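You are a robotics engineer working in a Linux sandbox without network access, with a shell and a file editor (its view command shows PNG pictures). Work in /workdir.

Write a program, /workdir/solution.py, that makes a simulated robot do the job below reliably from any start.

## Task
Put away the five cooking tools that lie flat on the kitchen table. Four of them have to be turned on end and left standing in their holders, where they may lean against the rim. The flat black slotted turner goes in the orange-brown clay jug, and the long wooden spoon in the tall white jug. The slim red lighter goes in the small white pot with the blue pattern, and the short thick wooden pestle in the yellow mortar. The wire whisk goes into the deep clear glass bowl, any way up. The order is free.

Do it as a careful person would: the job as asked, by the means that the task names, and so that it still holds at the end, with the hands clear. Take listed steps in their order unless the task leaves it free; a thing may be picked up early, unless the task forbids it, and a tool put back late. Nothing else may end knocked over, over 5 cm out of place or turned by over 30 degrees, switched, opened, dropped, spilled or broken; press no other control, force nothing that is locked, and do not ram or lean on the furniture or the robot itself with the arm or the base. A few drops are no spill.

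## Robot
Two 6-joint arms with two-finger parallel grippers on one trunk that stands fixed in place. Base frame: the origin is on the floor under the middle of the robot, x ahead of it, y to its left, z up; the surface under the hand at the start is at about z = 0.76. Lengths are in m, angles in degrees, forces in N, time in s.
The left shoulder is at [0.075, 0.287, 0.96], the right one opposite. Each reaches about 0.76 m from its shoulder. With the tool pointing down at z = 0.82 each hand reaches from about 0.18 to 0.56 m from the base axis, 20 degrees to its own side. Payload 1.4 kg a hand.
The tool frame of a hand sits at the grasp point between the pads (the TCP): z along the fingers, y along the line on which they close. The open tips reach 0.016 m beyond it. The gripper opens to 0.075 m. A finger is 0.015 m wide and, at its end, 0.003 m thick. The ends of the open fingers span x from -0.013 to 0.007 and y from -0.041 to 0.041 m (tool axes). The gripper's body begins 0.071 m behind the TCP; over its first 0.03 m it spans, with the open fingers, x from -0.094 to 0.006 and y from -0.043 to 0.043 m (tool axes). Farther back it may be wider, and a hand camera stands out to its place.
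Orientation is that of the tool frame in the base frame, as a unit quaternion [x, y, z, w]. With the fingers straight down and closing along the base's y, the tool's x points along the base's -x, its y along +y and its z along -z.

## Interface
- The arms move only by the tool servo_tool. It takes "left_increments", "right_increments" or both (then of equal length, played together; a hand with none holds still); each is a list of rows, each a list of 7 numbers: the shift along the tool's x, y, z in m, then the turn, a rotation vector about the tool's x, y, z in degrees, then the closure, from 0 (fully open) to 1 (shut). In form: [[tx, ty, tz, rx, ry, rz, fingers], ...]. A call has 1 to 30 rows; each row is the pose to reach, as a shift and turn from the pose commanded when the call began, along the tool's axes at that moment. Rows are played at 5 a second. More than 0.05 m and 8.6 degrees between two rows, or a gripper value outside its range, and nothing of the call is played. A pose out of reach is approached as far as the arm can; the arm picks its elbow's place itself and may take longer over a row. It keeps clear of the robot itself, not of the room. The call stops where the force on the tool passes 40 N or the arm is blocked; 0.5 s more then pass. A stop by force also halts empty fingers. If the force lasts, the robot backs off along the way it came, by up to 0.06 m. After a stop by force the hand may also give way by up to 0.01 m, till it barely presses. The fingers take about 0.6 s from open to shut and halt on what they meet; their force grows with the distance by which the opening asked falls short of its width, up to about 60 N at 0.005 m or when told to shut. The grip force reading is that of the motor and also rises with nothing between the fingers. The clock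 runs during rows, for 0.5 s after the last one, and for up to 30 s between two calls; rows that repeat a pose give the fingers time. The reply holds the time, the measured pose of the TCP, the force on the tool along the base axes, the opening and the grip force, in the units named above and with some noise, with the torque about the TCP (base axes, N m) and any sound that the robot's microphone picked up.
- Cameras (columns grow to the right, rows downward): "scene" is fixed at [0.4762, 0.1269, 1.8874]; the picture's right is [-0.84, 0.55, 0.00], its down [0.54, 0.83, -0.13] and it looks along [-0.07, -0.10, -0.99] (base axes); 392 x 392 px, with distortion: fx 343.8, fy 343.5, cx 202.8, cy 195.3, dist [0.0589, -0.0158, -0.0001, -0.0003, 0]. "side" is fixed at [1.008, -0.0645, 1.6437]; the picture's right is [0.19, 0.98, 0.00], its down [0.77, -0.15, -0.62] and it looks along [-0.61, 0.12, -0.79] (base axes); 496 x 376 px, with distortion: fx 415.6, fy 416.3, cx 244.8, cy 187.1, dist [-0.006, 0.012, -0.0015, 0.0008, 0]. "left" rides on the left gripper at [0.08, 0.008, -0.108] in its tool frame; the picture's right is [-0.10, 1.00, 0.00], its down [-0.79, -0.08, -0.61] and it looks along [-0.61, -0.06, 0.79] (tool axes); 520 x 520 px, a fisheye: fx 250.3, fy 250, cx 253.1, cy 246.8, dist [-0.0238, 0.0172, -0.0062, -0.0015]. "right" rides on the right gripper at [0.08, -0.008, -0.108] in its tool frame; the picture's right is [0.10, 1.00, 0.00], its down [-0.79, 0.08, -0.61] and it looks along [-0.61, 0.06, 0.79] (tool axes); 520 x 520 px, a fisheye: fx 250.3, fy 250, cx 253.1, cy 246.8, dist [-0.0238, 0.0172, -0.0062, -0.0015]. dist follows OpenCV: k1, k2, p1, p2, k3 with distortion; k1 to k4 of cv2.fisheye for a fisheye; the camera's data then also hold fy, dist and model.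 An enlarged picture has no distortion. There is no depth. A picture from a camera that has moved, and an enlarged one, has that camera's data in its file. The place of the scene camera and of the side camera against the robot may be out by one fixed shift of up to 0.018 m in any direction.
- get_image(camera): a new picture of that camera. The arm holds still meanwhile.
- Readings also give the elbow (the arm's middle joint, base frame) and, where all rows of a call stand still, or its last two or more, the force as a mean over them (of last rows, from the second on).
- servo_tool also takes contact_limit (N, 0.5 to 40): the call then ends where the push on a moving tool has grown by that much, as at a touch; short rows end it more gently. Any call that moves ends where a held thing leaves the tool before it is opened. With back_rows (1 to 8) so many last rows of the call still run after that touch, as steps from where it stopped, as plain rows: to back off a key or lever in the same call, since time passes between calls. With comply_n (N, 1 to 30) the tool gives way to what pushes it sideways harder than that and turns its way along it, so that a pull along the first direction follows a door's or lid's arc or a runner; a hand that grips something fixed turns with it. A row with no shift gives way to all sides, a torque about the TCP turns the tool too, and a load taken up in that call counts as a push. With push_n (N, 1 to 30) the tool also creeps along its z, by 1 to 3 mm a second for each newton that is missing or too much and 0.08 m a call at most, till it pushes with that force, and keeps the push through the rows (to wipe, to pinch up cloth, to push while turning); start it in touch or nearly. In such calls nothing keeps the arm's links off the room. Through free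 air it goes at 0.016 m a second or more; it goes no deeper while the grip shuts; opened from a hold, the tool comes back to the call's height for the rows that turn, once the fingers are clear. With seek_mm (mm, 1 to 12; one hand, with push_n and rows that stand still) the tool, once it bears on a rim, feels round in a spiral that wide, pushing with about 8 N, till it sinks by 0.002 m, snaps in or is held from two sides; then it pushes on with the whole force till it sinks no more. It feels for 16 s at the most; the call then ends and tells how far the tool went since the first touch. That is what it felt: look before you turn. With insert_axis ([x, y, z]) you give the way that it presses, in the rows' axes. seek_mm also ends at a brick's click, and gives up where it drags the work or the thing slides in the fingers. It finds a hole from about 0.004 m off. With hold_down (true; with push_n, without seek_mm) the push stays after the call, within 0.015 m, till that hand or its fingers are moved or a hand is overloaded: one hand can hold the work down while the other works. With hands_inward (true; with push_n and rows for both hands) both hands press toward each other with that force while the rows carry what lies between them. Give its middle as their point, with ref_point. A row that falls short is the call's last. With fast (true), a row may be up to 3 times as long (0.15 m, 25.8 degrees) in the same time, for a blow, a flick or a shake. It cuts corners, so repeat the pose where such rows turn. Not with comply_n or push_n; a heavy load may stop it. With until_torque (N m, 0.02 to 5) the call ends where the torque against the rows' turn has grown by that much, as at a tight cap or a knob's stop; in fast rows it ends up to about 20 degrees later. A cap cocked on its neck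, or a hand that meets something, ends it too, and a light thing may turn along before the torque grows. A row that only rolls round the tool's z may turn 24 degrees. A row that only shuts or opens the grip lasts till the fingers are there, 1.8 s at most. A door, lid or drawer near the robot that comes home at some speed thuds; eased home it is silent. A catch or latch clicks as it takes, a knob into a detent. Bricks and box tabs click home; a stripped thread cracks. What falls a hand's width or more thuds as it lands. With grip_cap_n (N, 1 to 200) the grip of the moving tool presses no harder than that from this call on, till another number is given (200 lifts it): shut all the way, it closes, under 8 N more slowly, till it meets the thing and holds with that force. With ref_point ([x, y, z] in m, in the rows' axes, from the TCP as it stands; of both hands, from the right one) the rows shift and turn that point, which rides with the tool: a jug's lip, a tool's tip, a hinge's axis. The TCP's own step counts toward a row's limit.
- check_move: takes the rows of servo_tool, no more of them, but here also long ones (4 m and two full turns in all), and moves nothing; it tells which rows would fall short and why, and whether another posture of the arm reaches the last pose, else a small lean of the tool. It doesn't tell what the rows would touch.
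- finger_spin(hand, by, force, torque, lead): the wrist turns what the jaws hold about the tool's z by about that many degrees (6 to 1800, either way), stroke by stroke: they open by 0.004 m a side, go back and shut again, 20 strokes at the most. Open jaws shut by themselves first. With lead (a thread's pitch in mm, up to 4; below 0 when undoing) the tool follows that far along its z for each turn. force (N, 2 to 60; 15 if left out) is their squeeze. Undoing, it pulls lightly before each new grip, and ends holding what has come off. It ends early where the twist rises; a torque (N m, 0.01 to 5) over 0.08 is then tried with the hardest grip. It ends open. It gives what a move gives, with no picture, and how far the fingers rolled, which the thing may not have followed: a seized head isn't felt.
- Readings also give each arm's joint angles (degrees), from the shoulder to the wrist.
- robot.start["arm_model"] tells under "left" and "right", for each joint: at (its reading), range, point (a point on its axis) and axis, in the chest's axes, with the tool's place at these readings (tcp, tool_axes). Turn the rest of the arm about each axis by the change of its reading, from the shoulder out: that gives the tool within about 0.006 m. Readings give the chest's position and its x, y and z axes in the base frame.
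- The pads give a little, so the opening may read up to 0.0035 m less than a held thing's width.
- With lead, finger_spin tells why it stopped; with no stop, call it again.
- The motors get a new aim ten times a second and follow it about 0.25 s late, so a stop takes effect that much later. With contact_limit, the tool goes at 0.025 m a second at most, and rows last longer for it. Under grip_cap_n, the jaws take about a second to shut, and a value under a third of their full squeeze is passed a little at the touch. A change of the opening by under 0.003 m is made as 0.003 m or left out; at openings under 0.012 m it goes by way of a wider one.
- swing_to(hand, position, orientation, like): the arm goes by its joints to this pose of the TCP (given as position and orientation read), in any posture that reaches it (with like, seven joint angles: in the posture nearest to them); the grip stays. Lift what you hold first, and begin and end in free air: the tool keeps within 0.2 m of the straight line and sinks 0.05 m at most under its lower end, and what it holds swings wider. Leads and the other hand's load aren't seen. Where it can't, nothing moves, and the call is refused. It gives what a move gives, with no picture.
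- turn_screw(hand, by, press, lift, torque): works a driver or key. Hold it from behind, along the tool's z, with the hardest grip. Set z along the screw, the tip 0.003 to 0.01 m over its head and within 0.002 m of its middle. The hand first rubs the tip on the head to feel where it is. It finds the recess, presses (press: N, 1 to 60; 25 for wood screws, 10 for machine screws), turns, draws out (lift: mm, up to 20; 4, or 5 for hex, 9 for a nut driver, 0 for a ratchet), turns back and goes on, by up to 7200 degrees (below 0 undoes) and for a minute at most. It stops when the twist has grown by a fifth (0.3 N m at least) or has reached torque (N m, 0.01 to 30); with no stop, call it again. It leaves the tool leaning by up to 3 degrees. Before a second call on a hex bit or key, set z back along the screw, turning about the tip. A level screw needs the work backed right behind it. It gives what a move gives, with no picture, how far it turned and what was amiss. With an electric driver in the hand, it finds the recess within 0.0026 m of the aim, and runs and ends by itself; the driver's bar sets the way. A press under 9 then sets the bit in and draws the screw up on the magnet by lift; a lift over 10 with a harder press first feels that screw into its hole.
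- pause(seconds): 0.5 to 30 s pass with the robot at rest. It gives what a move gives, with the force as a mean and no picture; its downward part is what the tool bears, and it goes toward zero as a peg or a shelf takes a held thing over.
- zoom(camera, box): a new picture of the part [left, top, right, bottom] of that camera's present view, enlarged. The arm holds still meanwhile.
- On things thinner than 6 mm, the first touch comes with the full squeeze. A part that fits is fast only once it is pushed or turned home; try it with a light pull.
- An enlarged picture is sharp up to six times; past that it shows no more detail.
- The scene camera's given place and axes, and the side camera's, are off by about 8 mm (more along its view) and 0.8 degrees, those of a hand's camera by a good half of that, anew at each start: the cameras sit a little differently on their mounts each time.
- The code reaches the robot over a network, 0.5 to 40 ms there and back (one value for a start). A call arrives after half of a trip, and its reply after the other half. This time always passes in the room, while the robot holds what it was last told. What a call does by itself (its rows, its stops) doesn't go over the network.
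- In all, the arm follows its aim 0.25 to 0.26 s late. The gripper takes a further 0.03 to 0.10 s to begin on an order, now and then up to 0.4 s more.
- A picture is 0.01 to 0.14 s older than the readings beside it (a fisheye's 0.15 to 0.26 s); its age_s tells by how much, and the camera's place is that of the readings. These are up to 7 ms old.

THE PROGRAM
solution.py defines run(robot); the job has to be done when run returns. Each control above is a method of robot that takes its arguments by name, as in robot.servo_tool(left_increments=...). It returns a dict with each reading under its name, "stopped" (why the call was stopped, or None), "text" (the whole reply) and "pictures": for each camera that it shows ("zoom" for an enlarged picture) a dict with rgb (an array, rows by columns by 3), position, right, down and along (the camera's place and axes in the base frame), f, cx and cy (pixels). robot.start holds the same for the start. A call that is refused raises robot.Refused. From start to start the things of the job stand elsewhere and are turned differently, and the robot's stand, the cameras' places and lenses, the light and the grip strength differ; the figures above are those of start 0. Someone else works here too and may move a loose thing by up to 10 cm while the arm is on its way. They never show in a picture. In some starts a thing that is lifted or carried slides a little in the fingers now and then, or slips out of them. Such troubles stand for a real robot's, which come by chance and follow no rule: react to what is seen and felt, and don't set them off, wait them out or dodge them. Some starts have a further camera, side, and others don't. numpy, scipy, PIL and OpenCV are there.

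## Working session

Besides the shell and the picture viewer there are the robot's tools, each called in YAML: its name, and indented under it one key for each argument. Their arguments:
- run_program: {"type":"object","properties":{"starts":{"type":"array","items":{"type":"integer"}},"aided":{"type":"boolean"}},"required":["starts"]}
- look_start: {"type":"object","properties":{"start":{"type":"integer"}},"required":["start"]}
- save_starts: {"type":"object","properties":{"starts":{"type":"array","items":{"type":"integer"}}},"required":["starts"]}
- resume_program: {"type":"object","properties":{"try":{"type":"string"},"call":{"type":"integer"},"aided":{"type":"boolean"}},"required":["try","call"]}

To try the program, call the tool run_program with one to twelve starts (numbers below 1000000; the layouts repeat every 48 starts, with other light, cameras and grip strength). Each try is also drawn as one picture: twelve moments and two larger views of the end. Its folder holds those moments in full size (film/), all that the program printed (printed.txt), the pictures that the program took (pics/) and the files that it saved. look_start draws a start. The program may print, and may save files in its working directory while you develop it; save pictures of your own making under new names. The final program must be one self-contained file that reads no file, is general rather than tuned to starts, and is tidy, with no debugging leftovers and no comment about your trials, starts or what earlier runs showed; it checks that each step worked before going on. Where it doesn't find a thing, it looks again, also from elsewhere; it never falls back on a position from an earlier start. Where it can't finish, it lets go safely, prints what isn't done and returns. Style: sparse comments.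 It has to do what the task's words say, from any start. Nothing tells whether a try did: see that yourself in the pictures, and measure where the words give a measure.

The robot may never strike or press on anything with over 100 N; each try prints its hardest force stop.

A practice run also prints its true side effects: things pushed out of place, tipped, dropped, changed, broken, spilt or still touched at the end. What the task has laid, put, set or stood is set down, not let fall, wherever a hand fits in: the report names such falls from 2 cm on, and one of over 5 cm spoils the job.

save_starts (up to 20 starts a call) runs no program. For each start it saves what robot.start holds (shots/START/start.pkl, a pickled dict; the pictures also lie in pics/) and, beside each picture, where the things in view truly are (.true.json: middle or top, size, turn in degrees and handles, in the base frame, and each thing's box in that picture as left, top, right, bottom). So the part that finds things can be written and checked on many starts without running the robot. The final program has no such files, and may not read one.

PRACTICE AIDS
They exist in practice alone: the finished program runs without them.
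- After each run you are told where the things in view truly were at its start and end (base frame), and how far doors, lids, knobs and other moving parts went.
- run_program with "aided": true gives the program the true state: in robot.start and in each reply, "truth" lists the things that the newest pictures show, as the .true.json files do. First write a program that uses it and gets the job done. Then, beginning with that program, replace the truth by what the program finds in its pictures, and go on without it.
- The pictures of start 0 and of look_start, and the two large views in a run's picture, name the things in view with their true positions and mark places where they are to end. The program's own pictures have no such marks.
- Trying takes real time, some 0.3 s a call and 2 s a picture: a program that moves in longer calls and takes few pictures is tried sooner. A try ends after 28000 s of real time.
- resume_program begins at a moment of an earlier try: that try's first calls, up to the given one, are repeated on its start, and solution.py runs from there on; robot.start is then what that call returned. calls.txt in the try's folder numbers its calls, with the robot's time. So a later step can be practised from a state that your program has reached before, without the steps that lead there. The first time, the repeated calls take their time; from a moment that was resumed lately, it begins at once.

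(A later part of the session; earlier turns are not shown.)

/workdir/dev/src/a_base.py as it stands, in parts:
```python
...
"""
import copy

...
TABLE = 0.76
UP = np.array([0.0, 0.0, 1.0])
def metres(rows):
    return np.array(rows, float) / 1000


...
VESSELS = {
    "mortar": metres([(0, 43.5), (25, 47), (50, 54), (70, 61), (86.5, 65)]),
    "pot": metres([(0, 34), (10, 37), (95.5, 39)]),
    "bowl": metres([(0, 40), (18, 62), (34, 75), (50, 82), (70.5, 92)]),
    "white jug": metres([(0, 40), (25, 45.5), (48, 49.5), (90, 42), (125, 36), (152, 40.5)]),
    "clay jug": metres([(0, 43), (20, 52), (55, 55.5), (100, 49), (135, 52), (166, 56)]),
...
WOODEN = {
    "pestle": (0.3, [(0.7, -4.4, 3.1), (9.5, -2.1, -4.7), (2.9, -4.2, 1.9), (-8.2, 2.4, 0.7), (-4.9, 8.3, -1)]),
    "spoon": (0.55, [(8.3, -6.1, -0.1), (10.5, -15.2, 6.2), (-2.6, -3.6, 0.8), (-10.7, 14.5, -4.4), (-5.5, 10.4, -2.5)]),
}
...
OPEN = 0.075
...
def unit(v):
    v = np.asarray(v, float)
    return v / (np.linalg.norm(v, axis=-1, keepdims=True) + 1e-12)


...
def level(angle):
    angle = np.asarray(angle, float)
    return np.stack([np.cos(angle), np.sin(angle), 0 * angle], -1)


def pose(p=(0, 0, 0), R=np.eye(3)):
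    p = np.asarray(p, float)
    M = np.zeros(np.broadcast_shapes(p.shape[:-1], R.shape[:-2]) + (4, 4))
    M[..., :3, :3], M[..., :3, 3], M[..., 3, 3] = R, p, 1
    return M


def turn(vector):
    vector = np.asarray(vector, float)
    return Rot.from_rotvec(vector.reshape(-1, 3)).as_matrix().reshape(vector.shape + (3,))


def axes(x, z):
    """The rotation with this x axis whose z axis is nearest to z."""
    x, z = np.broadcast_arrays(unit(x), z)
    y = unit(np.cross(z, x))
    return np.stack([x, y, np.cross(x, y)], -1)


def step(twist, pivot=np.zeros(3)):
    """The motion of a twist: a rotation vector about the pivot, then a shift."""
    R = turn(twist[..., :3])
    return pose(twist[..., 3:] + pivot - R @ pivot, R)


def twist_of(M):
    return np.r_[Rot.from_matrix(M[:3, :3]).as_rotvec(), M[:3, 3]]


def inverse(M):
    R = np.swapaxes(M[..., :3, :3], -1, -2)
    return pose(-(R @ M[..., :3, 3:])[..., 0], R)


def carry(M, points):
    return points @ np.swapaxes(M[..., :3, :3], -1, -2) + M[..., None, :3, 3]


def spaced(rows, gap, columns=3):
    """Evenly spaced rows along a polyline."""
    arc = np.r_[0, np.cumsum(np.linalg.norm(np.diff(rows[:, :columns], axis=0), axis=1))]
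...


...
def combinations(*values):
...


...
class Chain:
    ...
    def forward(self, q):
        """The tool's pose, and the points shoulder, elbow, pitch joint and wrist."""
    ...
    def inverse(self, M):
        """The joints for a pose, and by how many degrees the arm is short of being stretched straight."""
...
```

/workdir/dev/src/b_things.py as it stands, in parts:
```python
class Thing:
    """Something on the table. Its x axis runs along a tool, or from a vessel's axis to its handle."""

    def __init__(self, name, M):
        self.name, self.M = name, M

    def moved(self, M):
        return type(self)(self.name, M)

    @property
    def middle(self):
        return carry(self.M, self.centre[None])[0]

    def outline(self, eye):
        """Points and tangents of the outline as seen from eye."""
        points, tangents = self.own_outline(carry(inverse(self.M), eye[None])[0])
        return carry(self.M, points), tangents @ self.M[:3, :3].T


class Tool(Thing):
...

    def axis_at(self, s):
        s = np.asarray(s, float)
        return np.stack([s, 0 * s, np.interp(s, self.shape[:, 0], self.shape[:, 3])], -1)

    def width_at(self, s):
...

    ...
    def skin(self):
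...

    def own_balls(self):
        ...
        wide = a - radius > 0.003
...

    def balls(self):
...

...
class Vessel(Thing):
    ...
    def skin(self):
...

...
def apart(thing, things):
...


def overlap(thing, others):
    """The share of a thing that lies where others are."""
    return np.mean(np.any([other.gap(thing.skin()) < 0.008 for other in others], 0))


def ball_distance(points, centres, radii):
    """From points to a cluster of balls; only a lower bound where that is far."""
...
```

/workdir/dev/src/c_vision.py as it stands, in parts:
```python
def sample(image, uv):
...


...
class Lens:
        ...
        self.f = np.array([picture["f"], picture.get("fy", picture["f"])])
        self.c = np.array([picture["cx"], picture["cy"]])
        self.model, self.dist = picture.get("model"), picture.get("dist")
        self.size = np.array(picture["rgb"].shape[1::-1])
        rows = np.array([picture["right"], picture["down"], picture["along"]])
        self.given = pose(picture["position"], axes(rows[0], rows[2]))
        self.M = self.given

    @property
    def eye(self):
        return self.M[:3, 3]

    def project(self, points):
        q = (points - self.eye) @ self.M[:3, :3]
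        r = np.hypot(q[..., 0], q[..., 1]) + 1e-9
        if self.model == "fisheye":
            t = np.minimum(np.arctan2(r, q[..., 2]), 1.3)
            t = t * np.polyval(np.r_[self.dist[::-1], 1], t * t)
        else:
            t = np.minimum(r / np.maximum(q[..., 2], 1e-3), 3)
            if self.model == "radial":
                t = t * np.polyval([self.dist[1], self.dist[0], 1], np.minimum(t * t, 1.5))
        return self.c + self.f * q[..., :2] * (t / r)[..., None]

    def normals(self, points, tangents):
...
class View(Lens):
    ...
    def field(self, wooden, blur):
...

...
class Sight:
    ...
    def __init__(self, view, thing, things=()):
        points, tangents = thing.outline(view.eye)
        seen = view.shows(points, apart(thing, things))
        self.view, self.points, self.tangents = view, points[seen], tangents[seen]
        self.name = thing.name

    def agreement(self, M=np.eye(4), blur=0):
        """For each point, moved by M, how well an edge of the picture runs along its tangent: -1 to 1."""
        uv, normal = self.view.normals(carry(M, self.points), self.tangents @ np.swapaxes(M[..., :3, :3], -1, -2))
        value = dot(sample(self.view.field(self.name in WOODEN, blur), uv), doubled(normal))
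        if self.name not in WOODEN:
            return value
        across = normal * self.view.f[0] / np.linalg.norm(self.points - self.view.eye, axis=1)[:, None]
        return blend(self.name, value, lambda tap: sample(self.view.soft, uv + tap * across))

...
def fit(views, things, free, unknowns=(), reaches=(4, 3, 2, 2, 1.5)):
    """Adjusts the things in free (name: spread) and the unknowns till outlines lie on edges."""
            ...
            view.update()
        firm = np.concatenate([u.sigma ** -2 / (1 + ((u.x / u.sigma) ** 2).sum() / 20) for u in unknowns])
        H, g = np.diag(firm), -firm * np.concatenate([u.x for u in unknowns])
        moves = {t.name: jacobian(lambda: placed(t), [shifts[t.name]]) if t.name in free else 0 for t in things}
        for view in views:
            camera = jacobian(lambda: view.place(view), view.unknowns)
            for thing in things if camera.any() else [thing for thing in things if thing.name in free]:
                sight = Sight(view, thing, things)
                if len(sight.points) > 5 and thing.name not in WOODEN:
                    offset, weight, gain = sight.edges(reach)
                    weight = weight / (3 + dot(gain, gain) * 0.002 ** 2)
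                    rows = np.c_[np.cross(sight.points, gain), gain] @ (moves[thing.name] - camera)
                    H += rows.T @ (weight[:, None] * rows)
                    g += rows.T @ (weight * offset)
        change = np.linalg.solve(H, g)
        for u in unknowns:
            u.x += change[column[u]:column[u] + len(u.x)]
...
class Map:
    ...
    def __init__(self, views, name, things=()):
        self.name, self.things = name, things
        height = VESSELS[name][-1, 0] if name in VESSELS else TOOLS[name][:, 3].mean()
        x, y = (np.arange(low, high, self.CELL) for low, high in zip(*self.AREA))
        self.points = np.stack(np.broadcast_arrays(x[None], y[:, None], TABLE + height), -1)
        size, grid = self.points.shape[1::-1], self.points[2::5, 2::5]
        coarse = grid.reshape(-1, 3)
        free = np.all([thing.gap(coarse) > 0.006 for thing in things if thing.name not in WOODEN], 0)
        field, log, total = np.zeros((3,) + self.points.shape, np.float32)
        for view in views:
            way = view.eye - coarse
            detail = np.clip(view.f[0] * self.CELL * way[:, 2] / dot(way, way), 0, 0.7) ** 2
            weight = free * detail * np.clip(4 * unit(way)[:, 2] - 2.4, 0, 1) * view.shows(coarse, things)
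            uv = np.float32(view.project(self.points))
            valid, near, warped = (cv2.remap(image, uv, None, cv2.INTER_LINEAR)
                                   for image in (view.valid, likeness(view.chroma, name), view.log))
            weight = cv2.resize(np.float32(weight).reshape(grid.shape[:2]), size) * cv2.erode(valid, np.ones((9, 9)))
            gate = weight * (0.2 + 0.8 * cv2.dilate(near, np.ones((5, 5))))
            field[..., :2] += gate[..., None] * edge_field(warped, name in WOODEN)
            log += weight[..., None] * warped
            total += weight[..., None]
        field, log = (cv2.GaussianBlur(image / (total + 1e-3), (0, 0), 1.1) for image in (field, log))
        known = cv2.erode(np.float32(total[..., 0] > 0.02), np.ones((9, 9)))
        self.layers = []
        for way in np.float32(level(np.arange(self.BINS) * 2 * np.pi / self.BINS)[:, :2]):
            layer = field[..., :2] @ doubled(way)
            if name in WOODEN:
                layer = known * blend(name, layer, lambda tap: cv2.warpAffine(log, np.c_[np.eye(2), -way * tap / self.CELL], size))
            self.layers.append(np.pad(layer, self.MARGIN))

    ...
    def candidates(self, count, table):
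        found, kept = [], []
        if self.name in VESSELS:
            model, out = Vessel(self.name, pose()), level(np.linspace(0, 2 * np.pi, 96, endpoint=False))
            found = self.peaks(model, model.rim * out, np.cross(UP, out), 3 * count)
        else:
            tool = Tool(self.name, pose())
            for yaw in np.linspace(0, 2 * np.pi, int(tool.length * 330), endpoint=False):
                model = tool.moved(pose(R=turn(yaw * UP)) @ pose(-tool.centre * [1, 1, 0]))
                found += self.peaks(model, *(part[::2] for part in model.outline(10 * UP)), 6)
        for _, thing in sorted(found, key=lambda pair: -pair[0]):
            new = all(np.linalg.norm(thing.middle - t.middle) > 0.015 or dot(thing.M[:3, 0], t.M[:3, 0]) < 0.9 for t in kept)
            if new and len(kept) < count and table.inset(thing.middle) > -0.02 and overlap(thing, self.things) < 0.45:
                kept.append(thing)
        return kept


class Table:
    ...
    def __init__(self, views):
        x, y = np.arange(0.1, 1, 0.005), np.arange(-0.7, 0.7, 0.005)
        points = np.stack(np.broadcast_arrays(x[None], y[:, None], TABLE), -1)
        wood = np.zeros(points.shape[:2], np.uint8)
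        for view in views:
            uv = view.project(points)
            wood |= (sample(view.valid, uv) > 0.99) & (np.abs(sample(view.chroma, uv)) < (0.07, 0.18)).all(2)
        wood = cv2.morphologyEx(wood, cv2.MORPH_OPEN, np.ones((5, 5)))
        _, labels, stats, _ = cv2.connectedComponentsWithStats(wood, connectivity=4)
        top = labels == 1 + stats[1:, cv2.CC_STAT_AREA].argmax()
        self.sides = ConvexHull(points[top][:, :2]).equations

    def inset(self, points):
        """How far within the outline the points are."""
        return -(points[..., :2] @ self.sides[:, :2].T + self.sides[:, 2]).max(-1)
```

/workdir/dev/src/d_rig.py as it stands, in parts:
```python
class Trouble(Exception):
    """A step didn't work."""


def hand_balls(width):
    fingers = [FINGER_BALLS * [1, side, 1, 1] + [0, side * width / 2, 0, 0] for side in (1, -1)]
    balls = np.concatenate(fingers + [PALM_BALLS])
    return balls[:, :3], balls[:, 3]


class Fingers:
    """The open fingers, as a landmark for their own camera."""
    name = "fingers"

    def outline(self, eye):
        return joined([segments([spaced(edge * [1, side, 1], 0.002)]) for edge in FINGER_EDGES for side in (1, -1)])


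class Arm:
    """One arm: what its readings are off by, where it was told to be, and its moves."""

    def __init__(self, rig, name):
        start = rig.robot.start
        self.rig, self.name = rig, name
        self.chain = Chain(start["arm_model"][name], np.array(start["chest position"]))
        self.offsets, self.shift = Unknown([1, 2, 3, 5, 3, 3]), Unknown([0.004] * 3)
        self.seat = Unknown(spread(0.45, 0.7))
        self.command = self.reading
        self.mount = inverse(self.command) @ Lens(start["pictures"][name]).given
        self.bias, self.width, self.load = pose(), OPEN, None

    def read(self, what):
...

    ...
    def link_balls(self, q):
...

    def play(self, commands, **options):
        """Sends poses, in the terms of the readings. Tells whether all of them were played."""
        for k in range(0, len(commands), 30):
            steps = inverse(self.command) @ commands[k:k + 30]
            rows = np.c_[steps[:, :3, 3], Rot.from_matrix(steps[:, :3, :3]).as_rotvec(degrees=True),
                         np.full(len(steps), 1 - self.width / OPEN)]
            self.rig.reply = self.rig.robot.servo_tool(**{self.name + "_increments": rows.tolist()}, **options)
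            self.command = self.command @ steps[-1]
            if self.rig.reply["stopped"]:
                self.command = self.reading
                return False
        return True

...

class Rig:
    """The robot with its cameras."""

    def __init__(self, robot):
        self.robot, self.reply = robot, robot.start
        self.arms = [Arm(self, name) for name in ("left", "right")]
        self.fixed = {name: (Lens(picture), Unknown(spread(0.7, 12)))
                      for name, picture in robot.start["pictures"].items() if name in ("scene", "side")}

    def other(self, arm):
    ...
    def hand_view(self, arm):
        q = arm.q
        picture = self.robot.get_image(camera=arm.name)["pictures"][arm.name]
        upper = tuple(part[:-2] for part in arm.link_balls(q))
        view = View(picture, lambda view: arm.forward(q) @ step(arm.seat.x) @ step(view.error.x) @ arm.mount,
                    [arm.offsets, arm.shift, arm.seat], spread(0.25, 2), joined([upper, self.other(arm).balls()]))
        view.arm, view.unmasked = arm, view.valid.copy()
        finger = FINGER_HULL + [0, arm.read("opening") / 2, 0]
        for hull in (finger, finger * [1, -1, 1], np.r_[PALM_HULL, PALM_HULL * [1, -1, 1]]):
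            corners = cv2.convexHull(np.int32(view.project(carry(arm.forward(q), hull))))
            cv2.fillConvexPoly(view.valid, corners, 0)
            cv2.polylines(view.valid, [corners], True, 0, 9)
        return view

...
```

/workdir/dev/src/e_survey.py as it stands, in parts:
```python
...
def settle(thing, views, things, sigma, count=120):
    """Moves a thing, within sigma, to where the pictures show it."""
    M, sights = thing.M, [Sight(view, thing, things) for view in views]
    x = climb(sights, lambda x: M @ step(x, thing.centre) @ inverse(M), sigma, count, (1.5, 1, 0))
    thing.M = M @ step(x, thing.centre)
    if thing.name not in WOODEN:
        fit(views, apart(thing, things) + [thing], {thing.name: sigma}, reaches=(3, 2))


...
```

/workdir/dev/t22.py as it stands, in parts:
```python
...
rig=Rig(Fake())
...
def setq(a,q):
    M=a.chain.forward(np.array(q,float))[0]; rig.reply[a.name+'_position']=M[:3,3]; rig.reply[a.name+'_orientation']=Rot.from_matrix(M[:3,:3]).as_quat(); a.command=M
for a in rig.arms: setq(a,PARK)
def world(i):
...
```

```bash
cd /workdir/dev; cp -r src src_v0; python3 - <<'E'
import re
p='src/b_things.py'; s=open(p).read()
s=s.replace('''    """Something on the table. Its x axis runs along a tool, or from a vessel's axis to its handle."""

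''','''    """Something on the table. Its x axis runs along a tool, or from a vessel's axis to its handle."""
    lying = faint = False

''')
s=s.replace('''    def axis_at(self, s):''','''    @property
    def lying(self):
        return self.skin()[:, 2].max() < TABLE + 0.045

    @property
    def faint(self):
        return self.name in WOODEN and self.lying

    def axis_at(self, s):''')
open(p,'w').write(s)
p='src/c_vision.py'; s=open(p).read()
s=s.replace("self.name = thing.name\n\n    def agreement","self.name, self.faint = thing.name, thing.faint\n\n    def agreement")
s=s.replace("self.view.field(self.name in WOODEN, blur)","self.view.field(self.faint, blur)").replace("if self.name not in WOODEN:\n            return value","if not self.faint:\n            return value")
s=s.replace("if len(sight.points) > 5 and thing.name not in WOODEN:","if len(sight.points) > 5 and not thing.faint:")
s=s.replace('''        free = np.all([thing.gap(coarse) > 0.006 for thing in things if thing.name not in WOODEN], 0)''','''        free = np.all([thing.gap(coarse) > 0.006 for thing in footing(things) if not thing.faint], 0)''')
s=s.replace("overlap(thing, self.things) < 0.45","overlap(thing, footing(self.things)) < 0.45")
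s=s.replace('''        self.sides = ConvexHull(points[top][:, :2]).equations
''','''        self.sides = ConvexHull(points[top][:, :2]).equations
        self.room = cv2.distanceTransform(np.uint8(top), cv2.DIST_L2, 3) * 0.005

    def bare(self, points):
        """How far the points are from where the pictures show anything but the table top."""
        return sample(self.room, (points[..., :2] - (0.1, -0.7)) / 0.005)
''')
open(p,'w').write(s)
p='src/b_things.py'; s=open(p).read()
s=s.replace('''def overlap(thing, others):''','''def footing(things):
    return [thing for thing in things if thing.lying or thing.name in VESSELS]


def overlap(thing, others):''')
open(p,'w').write(s)
p='src/d_rig.py'; s=open(p).read()
s=s.replace('''    name = "fingers"
''','''    name, faint = "fingers", False
''')
a=s.index("    def play(self"); b=s.index("class Rig:")
s=s[:a]+'''    def play(self, poses, **options):
        """Sends poses, in the terms of the readings. They count from the reading, which makes up for the sag."""
        last = self.reading
        for k in range(0, len(poses), 30):
            steps, last = inverse(last) @ poses[k:k + 30], poses[k:k + 30][-1]
            rows = np.c_[steps[:, :3, 3], Rot.from_matrix(steps[:, :3, :3]).as_rotvec(degrees=True),
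                         np.full(len(steps), 1 - self.width / OPEN)]
            self.rig.reply = self.rig.robot.servo_tool(**{self.name + "_increments": rows.tolist()}, **options)
            if self.rig.reply["stopped"]:
                raise Stopped(f"the {self.name} arm stopped: {self.rig.reply['stopped']}")

    def set_fingers(self, width):
        self.width = min(width, OPEN)
        self.play(np.array([self.reading] * 3))

    def follow(self, path):
        """Moves the joints through the postures of path, with a soft start and end."""
        q = spaced(np.array([self.q, *path]), 0.2, 6)
        poses = self.chain.forward(q)[0]
        change = inverse(poses[:-1]) @ poses[1:]
        effort = np.maximum.reduce([np.linalg.norm(change[:, :3, 3], axis=1) / 0.05,
                                    Rot.from_matrix(change[:, :3, :3]).magnitude() / np.radians(8.6),
                                    np.abs(np.diff(q, axis=0)).max(1) / 9])
        done = np.r_[0, np.cumsum(effort)] / (0.6 if self.load else 0.8)
        count = int(done[-1]) + 1
        at = np.r_[np.arange(0.5, count), count] / count
        self.bias = pose()
        self.play(poses[np.minimum(np.searchsorted(done, at * done[-1]), len(poses) - 1)])
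        if np.abs(self.q - q[-1]).max() > 6:
            raise Trouble(f"the {self.name} arm fell short")

    def line(self, M, speed=0.08, **options):
        """Moves the tool straight to M."""
        goal = self.chain.forward(self.inverse(M @ inverse(self.bias))[0])[0]
        twist = twist_of(inverse(self.reading) @ goal)
        count = int(max(np.linalg.norm(twist[3:]) * 5 / speed, np.degrees(np.linalg.norm(twist[:3])) / 3)) + 1
        self.play(self.reading @ step(np.arange(1, count + 1)[:, None] / count * twist), **options)

    def off(self, M):
        """How far the tool is from M."""
        return np.linalg.norm(self.M[:3, 3] - M[:3, 3])


'''+s[b:]
s=s.replace('''        self.command = self.reading
        self.mount = inverse(self.command) @''','''        self.mount = inverse(self.reading) @''')
s=s.replace('''    """A step didn't work."""
''','''    """A step didn't work."""


class Stopped(Trouble):
    """A move ended early."""
''')
s=s.replace('"""One arm: what its readings are off by, where it was told to be, and its moves."""','"""One arm: what its readings are off by, the load (a tool in the hand\'s frame), and its moves."""')
s=s.replace('''        q = arm.q
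        picture = self.robot.get_image''','''        self.reply = self.robot.pause(seconds=0.5)
        q = arm.q
        picture = self.robot.get_image''')
open(p,'w').write(s)
p='src/e_survey.py'; s=open(p).read()
s=s.replace("    if thing.name not in WOODEN:\n        fit(","    if not thing.faint:\n        fit(")
open(p,'w').write(s)
E
cat > src/f_plan.py <<'E'


# For each tool, in the order of work: its holder, the height of that holder's floor, and the stations where it may
# be gripped to shift it (mm).
HOLDERS = {"pestle": ("mortar", 14, (75, 95, 115)), "whisk": ("bowl", 9, (105, 85, 60)),
           "lighter": ("pot", 5, (55, 35, 75, 18, 105)), "spoon": ("white jug", 5, (170, 140, 195, 100)),
           "turner": ("clay jug", 5, (105, 80, 150, 190))}
# A way to stand a tool: the station of its foot, how far that is from the holder's axis and above the floor (mm),
# the leans in degrees and the stations where it may be gripped (the best first), and a cost.
Stand = namedtuple("Stand", "foot out up leans stations cost")
STANDS = {
    "pestle": [Stand(0, 0, 4, (22, 8), (130, 115, 145), 0), Stand(170, 0, 4, (20, 8), (55, 40), 5)],
    "spoon": [Stand(0, -5, 1, (7,), (185, 172, 198), 0), Stand(299, 0, 1, (5,), (110, 90, 70), 4)],
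    "turner": [Stand(0, -4, 2, (10,), (195, 205), 0), Stand(327, 0, 4, (4,), (100, 80, 60), 5)],
    "lighter": [Stand(0, -3, 2, (9,), (112, 118), 0), Stand(132, -3, 1, (9,), (20, 14), 0.7)],
    "whisk": [Stand(0, -45, 14, (62,), (105, 90), 0), Stand(289, -50, 25, (62,), (70, 90, 50), 3)],
}
# With a stand, the tool goes into its holder. Without, it is first shifted on the table by the motion in shift.
Plan = namedtuple("Plan", "cost arm grip stand shift", defaults=(None,) * 4)
FINGER_TIPS = metres([(5, 0, 16), (-10.5, 0, 16), (-14, 0, 12), (-25, 0, -1)])
HOVER, SPARE, DETOUR = 0.06, 0.024, 3


def shortfall(value, wanted):
    return np.clip(1 - value / wanted, 0, None) ** 2


def raised(M, height):
    return pose(np.multiply.outer(height, UP)) @ M


def grips_at(stations, rolls=(0, -8, 8, -16, 16)):
    """Grips as rows: station, tilt along the tool, roll about it, which way round, and rank of the station."""
    k, tilt, roll, facing = combinations(np.arange(len(stations)), np.arange(-40, 41, 10), rolls, (1, -1))
    return np.c_[metres(stations)[k], np.radians(tilt), np.radians(roll), facing, k]


def grip_poses(tool, grips):
    """Poses of the hand in these grips on a lying tool, with the fingertips clear of the table, and their costs."""
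    s, tilt, roll, facing, rank = np.atleast_2d(grips).T
    along = unit(tool.M[:3, 0] * [1, 1, 0])
    down = np.sin(roll)[:, None] * np.cross(UP, along) - np.cos(roll)[:, None] * UP
    cos, sin = np.cos(tilt)[:, None], np.sin(tilt)[:, None]
    M = pose(carry(tool.M, tool.axis_at(s)), axes(facing[:, None] * (cos * along - sin * down), cos * down + sin * along))
    width, slope = tool.width_at(s), np.abs(np.sin(roll))
    lowest = carry(M, FINGER_TIPS)[..., 2].min(1) - (width + SPARE) / 2 * slope - TABLE
    rise = np.maximum(0.0015 - lowest, 0)
    bite = M[:, 2, 3] - TABLE - (lowest + rise + (width + SPARE / 2) * slope)
    M[:, :3, 3] -= (rise / np.cos(roll))[:, None] * down
    cost = 0.3 * rank + (tilt / 0.6) ** 2 + (roll / 0.25) ** 2 + 4 * shortfall(bite, 0.005)
    centres, radii = hand_balls(width.min())
    rest = centres[:, 2] < -0.008
    return M, np.where((tool.distance(carry(M, centres[rest])) - radii[rest]).min(1) > -0.002, cost, np.inf)


class Planner:
    """Grips, placings and paths for one arm among the things."""

    def __init__(self, arm, things, table):
        self.arm, self.things, self.table, self.other = arm, things, table, arm.rig.other(arm).balls()

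    def distance(self, centres, radii, things):
        x, z = centres[..., 0], centres[..., 2]
        base, far = np.maximum(x - 0.15, z - 0.91), np.maximum(0.88 - x, z - 1.02)
        distances = [base, far, ball_distance(centres, *self.other) - 0.015] + [thing.distance(centres) for thing in things]
        return (np.min(distances, 0) - radii).min(-1)

    def clearance(self, q, width, load=None, ignore=None, gripping=False):
        """For each posture, how far the arm and its load keep from everything."""
        M = self.arm.forward(q)
        own, radii = hand_balls(width)
        links, thick = self.arm.link_balls(q)
        hand = carry(M, own)
        things = [thing for thing in self.things if thing.name != ignore]
        least = [self.distance(hand, radii, things), self.distance(links[:, 4:], thick[4:], things) - 0.008,
                 1.5 * (hand[..., 2] - TABLE - radii)[:, own[:, 2] < (-0.04 if gripping else 1)].min(1)]
        if load:
            centres, sizes = (part[::2] for part in load.balls())
            centres = carry(M, centres)
            inner = np.linalg.norm(centres[:, :, None] - links[:, None, :-2], axis=-1) - thick[:-2] - sizes[:, None]
            least += [self.distance(centres, sizes, things), (centres[..., 2] - TABLE - sizes).min(1), inner.min((1, 2))]
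        return np.min(least, 0)

    def rate(self, cost, stages, width, ignore, gripping=False):
        """Adds the cost of going straight through stages of poses: infinite where the arm can't or would touch."""
        margin = np.min([self.arm.inverse(M)[1] for M in stages], 0)
        total, able = np.full(len(margin), np.inf), np.nonzero((margin > 2) & (cost < np.inf))[0]
        if len(able):
            room = np.min([self.clearance(self.arm.inverse(M[able])[0], width, None, ignore, gripping) for M in stages], 0)
            total[able] = np.where(room > 0.003, 3 * shortfall(margin[able], 12) + 8 * shortfall(room, 0.026), np.inf)
        return cost + total

    def rate_grips(self, tool, grips, shifts=np.eye(4)):
        M, cost = grip_poses(tool, grips)
        width = tool.width_at(np.atleast_2d(grips)[:, 0]).max() + SPARE
        return self.rate(cost, [raised(shifts @ M, h) for h in (0, HOVER / 2, HOVER)], width, tool.name, True)

    def placings(self, tool, holder, stand):
        """Poses of the tool as it is let go in its holder, how far above these it enters, and their costs."""
        k, way, roll = combinations(np.arange(len(stand.leans)), *(np.radians(np.arange(0, 360, gap)) for gap in (45, 15)))
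        lean = np.radians(stand.leans)[k][:, None]
        x = np.sin(lean) * level(way) + np.cos(lean) * UP
        at = holder.M[:3, 3] + (stand.out * level(way) + (HOLDERS[tool.name][1] + stand.up) * UP) / 1000
        end = pose(tool.axis_at(stand.foot / 1000), turn(np.pi * UP * (stand.foot > 0)))
        T = pose(at, axes(x, UP) @ turn(roll[:, None] * [1, 0, 0])) @ inverse(end)
        centres, radii = (part[::2] for part in tool.own_balls())
        room = self.distance(carry(T, centres), radii, apart(holder, apart(tool, self.things)))
        cost = np.where(room > 0.01, stand.cost + 0.5 * k + 3 * shortfall(room, 0.04), np.inf)
        return T, holder.middle[2] + 0.025 - at[0, 2], cost

    def rate_placings(self, load, placings):
        T, depth, cost = placings
        M = T @ inverse(load.M)
        return self.rate(cost, [M, raised(M, depth / 2), raised(M, depth), M @ pose(-0.04 * UP)], 0.045, load.name)

    def holds(self, tool, holder, stand, grips, cost):
        """Yields the index and the whole cost of grips that beat all before them, with the placing counted in."""
        placings, best = self.placings(tool, holder, stand), np.inf
        for k in np.argsort(cost)[:70]:
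            if cost[k] + stand.cost >= best:
                return
            load = tool.moved(inverse(grip_poses(tool, grips[k])[0][0]) @ tool.M)
            whole = cost[k] + self.rate_placings(load, placings).min()
            if whole < best:
                best = whole
                yield k, whole

    def direct_plans(self, tool, holder):
        for stand in STANDS[tool.name]:
            grips = grips_at(stand.stations)
            for k, cost in self.holds(tool, holder, stand, grips, self.rate_grips(tool, grips)):
                yield Plan(cost, self.arm, grips[k], stand)

    def shifts(self, tool):
        """Motions that bring a lying tool to a free place on the table, and their costs."""
        x, y, yaw = combinations(np.arange(0.26, 0.68, 0.03), np.arange(-0.54, 0.5, 0.03), np.radians(np.arange(0, 360, 30)))
        shifts = pose(np.c_[x, y, 0 * x], turn(yaw[:, None] * UP)) @ pose(-tool.middle * [1, 1, 0])
        points = carry(shifts, tool.skin()[np.r_[0:30:5, 29]])
        inset = self.table.inset(points).min(1)
        gap = np.min([thing.gap(points) for thing in footing(apart(tool, self.things))], 0).min(1)
        free = (inset > 0.035) & (gap > 0.035) & ((self.table.bare(points) > 0.025) | (tool.gap(points) < 0.03)).all(1)
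        cost = 2 * shortfall(inset, 0.1) + shortfall(gap, 0.08) + 2 * np.hypot(x - tool.middle[0], y - tool.middle[1])
        return shifts[free], cost[free]

    def rate_onward(self, tool, holder, shifts):
        """The cost of putting the tool away after each of the shifts."""
        least = np.full(len(shifts), np.inf)
        for stand in STANDS[tool.name]:
            grips = grips_at(stand.stations, (0,))
            own = grip_poses(tool, grips)[1]
            for k, whole in list(self.holds(tool, holder, stand, grips, own))[-2:]:
                least = np.minimum(least, whole - own[k] + self.rate_grips(tool, grips[k], shifts))
        return least

    def shift_plans(self, tool, shifts, cost):
        grips = grips_at(HOLDERS[tool.name][2])
        first = self.rate_grips(tool, grips)
        for facing in (1, -1):
            for k in np.argsort(np.where(grips[:, 3] == facing, first, np.inf))[:3]:
                whole = DETOUR + first[k] + cost + self.rate_grips(tool, grips[k], shifts) - grip_poses(tool, grips[k])[1]
                if first[k] < np.inf:
                    yield Plan(whole.min(), self.arm, grips[k], None, shifts[whole.argmin()])

    def route(self, goal, width):
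        """A smooth path of postures to goal that keeps clear of things, with a load low and over the table."""
        arm, start, load = self.arm, self.arm.q, self.arm.load
        low, high = arm.chain.limits.T + [(4, 4, 34, 4, 4, 4), (-4,) * 6]
        t = np.linspace(0, 1, 36)[:, None]
        k = np.arange(5)
        weights = np.array([1, 4, 6, 4, 1]) * t ** k * (1 - t) ** (4 - k)
        straight = start + k[:, None] / 4 * (goal - start)

        def judge(knots):
            q = weights @ knots
            room = self.clearance(q.reshape(-1, 6), width, load).reshape(q.shape[:2])
            least = np.minimum(room[0, 0] + 0.002 * np.arange(len(t)), room[0, -1] + 0.002 * np.arange(len(t))[::-1])
            tight = np.maximum(np.minimum(least - 0.004, 0.012) - room, 0).sum(1)
            cost = np.linalg.norm(np.diff(q, axis=1), axis=2).sum(1) / 100 + 20 * shortfall(room, 0.045).mean(1) + 300 * tight
            if load:
                middle = carry(arm.forward(q), load.middle[None])[..., 0, :]
                cost += (8 * middle[..., 2] + 30 * np.maximum(0.06 - self.table.inset(middle), 0)).mean(1)
            return cost, tight, room

        _, _, room = judge(straight[None])
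        if room.min() > 0.045 and not load:
            return weights @ straight
        random = np.random.default_rng(0)
        best = np.array([straight] * 6)
        best[1:, 1:4] = arm.inverse(raised(arm.forward(straight[1:4]), np.linspace(0.05, 0.3, 5)[:, None]))[0]
        for size in (25, 18, 12, 8, 5, 3):
            knots = np.r_[best, best[random.integers(len(best), size=50)]]
            knots[len(best):, 1:4] += size * random.normal(size=(50, 3, 6)) * (random.random((50, 3, 6)) < 0.5)
            knots[:, 1:4] = np.clip(knots[:, 1:4], low, high)
            cost, tight, _ = judge(knots)
            best = knots[np.argsort(cost)[:5]]
        if tight[cost.argmin()] > 0.01:
            raise Trouble(f"the {arm.name} arm has no free way")
        return weights @ best[0]


def plan_for(tool, holder, planners):
    """The cheapest way to put a tool away, or to shift it first to where that is easier."""
    def cheapest(plans):
        return min(plans, key=lambda plan: plan.cost, default=Plan(np.inf))

    best = cheapest(plan for planner in planners for plan in planner.direct_plans(tool, holder))
    if best.cost > DETOUR + 1.5:
        shifts, cost = planners[0].shifts(tool)
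        cost = cost + np.min([planner.rate_onward(tool, holder, shifts) for planner in planners], 0)
        good = np.argsort(cost)[:200]
        if len(good):
            best = cheapest([best] + [plan for planner in planners for plan in planner.shift_plans(tool, shifts[good], cost[good])])
    return best
E
sed -i 's/^import copy$/import copy\nfrom collections import namedtuple/' src/a_base.py
cat > t24.py <<'E'
from t22 import *
class FT:
    def __init__(s,W): s.x=min(W['turner'].balls()[0][:,0].min(),W['spoon'].balls()[0][:,0].min(),W['pestle'].balls()[0][:,0].min())-0.02
    def inset(s,p): return np.minimum(p[...,0]-s.x,0.46-p[...,1])
    def bare(s,p): return s.inset(p)
if __name__=='__main__':
  for i in range(int(sys.argv[1]),48,2):
    W=world(i); o=f'{i:2d}'; t0=time.time(); tb=FT(W)
    for n in HOLDERS:
        for rep in range(3):
            Ps=[Planner(a,list(W.values()),tb) for a in rig.arms]; holder=W[HOLDERS[n][0]]
            p=plan_for(W[n],holder,Ps)
            if p.arm is None or p.cost==np.inf: o+=f' {n[:3]} NONE'; break
            o+=f' {n[:3]} {p.arm.name[0]}{p.cost:.1f}'+f'(s{p.grip[0]*1000:.0f},t{np.degrees(p.grip[1]):.0f},r{np.degrees(p.grip[2]):.0f})'+('>' if p.stand is None else '' if p.stand.foot==0 else '^')
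            if p.stand is None: W[n]=W[n].moved(p.shift@W[n].M); continue
            P=Ps[p.arm.name=='right']; pl=P.placings(W[n],holder,p.stand)
            load=W[n].moved(inverse(grip_poses(W[n],p.grip)[0][0])@W[n].M)
            W[n]=W[n].moved(pl[0][P.rate_placings(load,pl).argmin()]); break
    print(o,round(time.time()-t0),flush=True)
E
sed -i 's/; a.command=M//' t22.py
export OMP_NUM_THREADS=1; (timeout 550 python3 t24.py 0 > /tmp/o0 2>&1 &  timeout 550 python3 t24.py 1 > /tmp/o1 2>&1; wait); sort -n /tmp/o0 /tmp/o1
```

```text
  whole = DETOUR + first[k] + cost + self.rate_grips(tool, grips[k], shifts) - grip_poses(tool, grips[k])[1]
  whole = DETOUR + first[k] + cost + self.rate_grips(tool, grips[k], shifts) - grip_poses(tool, grips[k])[1]
 0 pes r9.3(s145,t-20,r0) whi l0.9(s105,t-20,r8) lig l7.7(s18,t10,r0)> lig l0.9(s118,t0,r0) spo r0.0(s185,t0,r0) tur l0.1(s195,t0,r0) 4
/workdir/dev/src/f_plan.py:160: RuntimeWarning: invalid value encountered in subtract
/workdir/dev/src/f_plan.py:160: RuntimeWarning: invalid value encountered in subtract
 1 pes r10.0(s40,t0,r0)^ whi l6.6(s105,t-30,r8) lig l25.0(s105,t40,r16)> lig l1.4(s14,t0,r0)^ spo r0.0(s185,t0,r0) tur l0.5(s195,t-10,r0) 4
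 2 pes r7.4(s145,t-20,r0) whi l2.8(s105,t-10,r16) lig l6.3(s14,t10,r0)^ spo r0.1(s185,t0,r0) tur l0.1(s195,t0,r0) 3
 3 pes r6.6(s145,t-10,r8) whi l2.8(s90,t0,r-16) lig l8.3(s14,t0,r8)^ spo r0.0(s185,t0,r0) tur l0.0(s195,t0,r0) 4
 4 pes r10.6(s40,t10,r-16)^ whi l0.4(s105,t-20,r0) lig l3.9(s14,t10,r0)^ spo r0.0(s185,t0,r0) tur l0.0(s195,t0,r0) 2
 5 pes r7.5(s145,t-20,r0) whi l2.4(s90,t10,r8) lig l8.5(s14,t0,r8)^ spo r0.0(s185,t0,r0) tur l0.1(s195,t0,r0) 3
 6 pes r9.8(s40,t0,r0)^ whi l2.2(s90,t0,r0) lig l6.3(s14,t10,r0)^ spo r0.3(s185,t-20,r0) tur l0.2(s195,t0,r0) 4
 7 pes r7.4(s145,t-20,r0) whi l4.2(s50,t10,r8)^ lig l4.2(s14,t10,r0)^ spo r0.4(s185,t-20,r0) tur l0.3(s195,t-10,r0) 2
 8 pes r8.0(s145,t-40,r-16) whi l3.5(s70,t0,r0)^ lig l7.6(s20,t20,r0)^ spo r0.0(s185,t0,r0) tur l0.2(s195,t0,r0) 3
 9 pes r8.3(s145,t-10,r8) whi l3.2(s70,t10,r0)^ lig r28.2(s35,t-40,r16)> lig r0.6(s118,t0,r0) spo r0.0(s185,t0,r0) tur l0.2(s195,t-10,r0) 3
10 pes r7.7(s145,t-20,r0) whi l3.1(s70,t0,r0)^ lig l9.1(s35,t30,r0)> lig l1.5(s14,t0,r0)^ spo r0.2(s185,t0,r0) tur l0.2(s195,t0,r0) 4
11 pes r7.4(s145,t-20,r0) whi l5.2(s105,t0,r8) lig l4.2(s14,t10,r0)^ spo r0.0(s185,t0,r0) tur l0.2(s195,t0,r0) 2
12 pes r7.7(s145,t-40,r-16) whi l5.8(s90,t0,r-16)^ lig l25.2(s105,t40,r16)> lig l1.7(s14,t10,r0)^ spo r3.0(s198,t0,r0) tur l0.3(s195,t-10,r0) 4
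13 pes r8.5(s145,t-40,r-16) whi l3.1(s70,t0,r0)^ lig r7.4(s75,t-10,r0)> lig r1.5(s118,t-10,r0) spo r0.4(s185,t-20,r0) tur l0.3(s195,t-10,r0) 4
14 pes r7.7(s145,t-20,r0) whi l3.1(s105,t10,r8) lig l4.2(s14,t10,r0)^ spo r0.0(s185,t0,r0) tur l0.3(s195,t-10,r0) 2
15 pes r7.4(s145,t-20,r0) whi l1.7(s105,t-10,r16) lig l4.6(s14,t10,r0)^ spo r0.1(s185,t-10,r0) tur l0.1(s195,t0,r0) 4
16 pes r7.4(s145,t-20,r0) whi l3.3(s105,t0,r8) lig l4.7(s14,t10,r0)^ spo r0.4(s185,t0,r0) tur l0.0(s195,t0,r0) 3
17 pes r7.1(s145,t-20,r0) whi l2.8(s90,t10,r8) lig l14.5(s105,t20,r8)> lig l0.8(s118,t-10,r0) spo r0.2(s185,t-10,r0) tur l0.0(s195,t0,r0) 4
18 pes r9.4(s145,t-40,r-16) whi l3.0(s70,t0,r0)^ lig l4.9(s14,t10,r0)^ spo r0.6(s185,t-20,r0) tur l0.3(s195,t-10,r0) 4
19 pes r7.1(s145,t-20,r0) whi l1.8(s90,t-20,r0) lig l12.6(s75,t10,r8)> lig l0.9(s118,t0,r0) spo r0.0(s185,t0,r0) tur l0.0(s195,t0,r0) 4
20 pes r10.0(s40,t0,r0)^ whi l4.6(s50,t-10,r8)^ lig l3.5(s14,t10,r0)^ spo r0.0(s185,t0,r0) tur l0.1(s195,t0,r0) 2
21 pes r7.4(s145,t-20,r0) whi l1.7(s105,t-20,r16) lig l5.2(s75,t10,r0)> lig l0.6(s118,t0,r0) spo r0.1(s185,t-10,r0) tur l0.2(s195,t-10,r0) 3
22 pes r8.4(s145,t-40,r-16) whi l2.8(s105,t10,r-8) lig l5.6(s14,t20,r0)^ spo r0.0(s185,t0,r0) tur l0.2(s195,t-10,r0) 3
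23 pes r10.0(s40,t0,r0)^ whi l3.4(s70,t20,r0)^ lig l11.1(s55,t20,r8)> lig l0.6(s118,t0,r0) spo r0.0(s185,t0,r0) tur l0.0(s195,t0,r0) 3
24 pes r7.4(s145,t-20,r0) whi l1.4(s90,t10,r-8) lig l11.2(s75,t20,r8)> lig l0.8(s118,t-10,r0) spo r0.0(s185,t0,r0) tur l0.0(s195,t0,r0) 4
25 pes r7.4(s145,t-20,r0) whi l0.8(s105,t10,r8) lig l5.6(s14,t10,r0)^ spo r0.4(s185,t-20,r0) tur l0.2(s195,t0,r0) 3
26 pes r7.7(s145,t-40,r-16) whi l4.8(s90,t10,r-16) lig l9.2(s14,t10,r8)^ spo r0.1(s185,t-10,r0) tur l0.1(s195,t0,r0) 4
27 pes r7.4(s145,t-20,r0) whi l1.4(s90,t0,r-8) lig l4.2(s14,t10,r0)^ spo r0.1(s185,t-10,r0) tur l0.1(s195,t0,r0) 3
28 pes r7.5(s145,t-20,r0) whi l4.9(s50,t20,r-8)^ lig l15.4(s35,t40,r8)> lig l2.6(s14,t10,r0)^ spo r0.1(s185,t-10,r0) tur l0.3(s195,t-10,r0) 4
29 pes r7.4(s145,t-20,r0) whi l1.4(s90,t0,r0) lig l4.6(s14,t10,r0)^ spo r0.0(s185,t0,r0) tur l0.1(s195,t0,r0) 4
30 pes r7.1(s145,t-20,r0) whi l3.0(s90,t10,r0) lig l8.0(s75,t40,r0)> lig l1.2(s118,t0,r0) spo r0.0(s185,t0,r0) tur l0.1(s195,t0,r0) 4
31 pes r7.4(s145,t-20,r0) whi l6.6(s105,t-20,r-8) lig l4.6(s14,t10,r0)^ spo r0.0(s185,t0,r0) tur l0.2(s195,t0,r0) 3
32 pes r7.4(s145,t-20,r0) whi l3.3(s105,t0,r8) lig l9.8(s14,t0,r8)^ spo r0.1(s185,t-10,r0) tur l0.0(s195,t0,r0) 3
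33 pes r7.5(s145,t-20,r0) whi l1.8(s105,t10,r0) lig l11.4(s55,t20,r8)> lig l0.8(s118,t-10,r0) spo r0.0(s185,t0,r0) tur l0.1(s195,t0,r0) 3
34 pes r8.6(s145,t-40,r-16) whi l1.5(s90,t10,r-8) lig r10.7(s118,t-30,r0) spo r0.0(s185,t0,r0) tur l0.2(s195,t0,r0) 3
35 pes r7.4(s145,t-20,r0) whi l3.0(s105,t-10,r8) lig l1.6(s14,t0,r0)^ spo r0.1(s185,t0,r0) tur l0.3(s195,t-10,r0) 2
36 pes r7.4(s145,t-20,r0) whi l2.9(s105,t-20,r-8) lig l5.6(s14,t10,r0)^ spo r0.1(s185,t10,r0) tur l0.0(s195,t0,r0) 4
37 pes r7.4(s145,t-20,r0) whi l1.3(s90,t0,r0) lig r7.1(s35,t-20,r0)> lig r0.9(s118,t-10,r0) spo r0.0(s185,t0,r0) tur l0.0(s195,t0,r0) 3
38 pes r7.7(s145,t-20,r0) whi l1.1(s90,t0,r0) lig l6.9(s14,t20,r0)^ spo r0.3(s185,t0,r0) tur l0.2(s195,t0,r0) 4
39 pes r10.0(s40,t0,r0)^ whi l3.0(s70,t0,r0)^ lig l11.3(s55,t20,r8)> lig l0.9(s118,t-10,r0) spo r0.1(s185,t0,r0) tur l0.2(s195,t0,r0) 4
40 pes r8.5(s145,t-40,r-16) whi l3.2(s70,t0,r0)^ lig r25.1(s75,t0,r16)> lig r1.0(s118,t0,r0) spo r0.3(s185,t0,r0) tur l0.2(s195,t-10,r0) 3
41 pes r1.0(s130,t-20,r8) whi l2.2(s105,t10,r16) lig l5.7(s35,t10,r0)> lig l0.7(s118,t0,r0) spo r0.0(s185,t0,r0) tur l0.0(s195,t0,r0) 3
42 pes r8.5(s145,t-20,r0) whi l4.7(s70,t-20,r8)^ lig l17.3(s105,t30,r8)> lig l0.8(s118,t-10,r0) spo r0.1(s185,t10,r0) tur l0.1(s195,t0,r0) 4
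43 pes r7.4(s145,t-20,r0) whi l3.0(s70,t0,r0)^ lig l4.7(s14,t10,r0)^ spo r0.4(s185,t-20,r0) tur l0.1(s195,t0,r0) 3
44 pes r7.6(s145,t-20,r0) whi l1.7(s105,t-10,r0) lig l9.3(s35,t0,r0)> lig l0.6(s118,t0,r0) spo r0.3(s185,t0,r0) tur l0.0(s195,t0,r0) 4
45 pes r13.9(s55,t-10,r-8)^ whi l3.4(s105,t-20,r16) lig r7.2(s55,t-40,r0)> lig l1.8(s118,t0,r0) spo r1.3(s198,t-20,r0) tur l0.3(s195,t-10,r0) 4
46 pes r9.9(s145,t-20,r0) whi l2.9(s105,t-20,r-8) lig l7.5(s55,t40,r0)> lig l1.5(s14,t0,r0)^ spo r0.1(s185,t-10,r0) tur l0.3(s195,t-10,r0) 3
47 pes r7.9(s145,t-40,r-16) whi l3.8(s70,t10,r0)^ lig l10.2(s35,t30,r0)> lig l1.5(s14,t0,r0)^ spo r0.0(s185,t0,r0) tur l0.2(s195,t0,r0) 3
```

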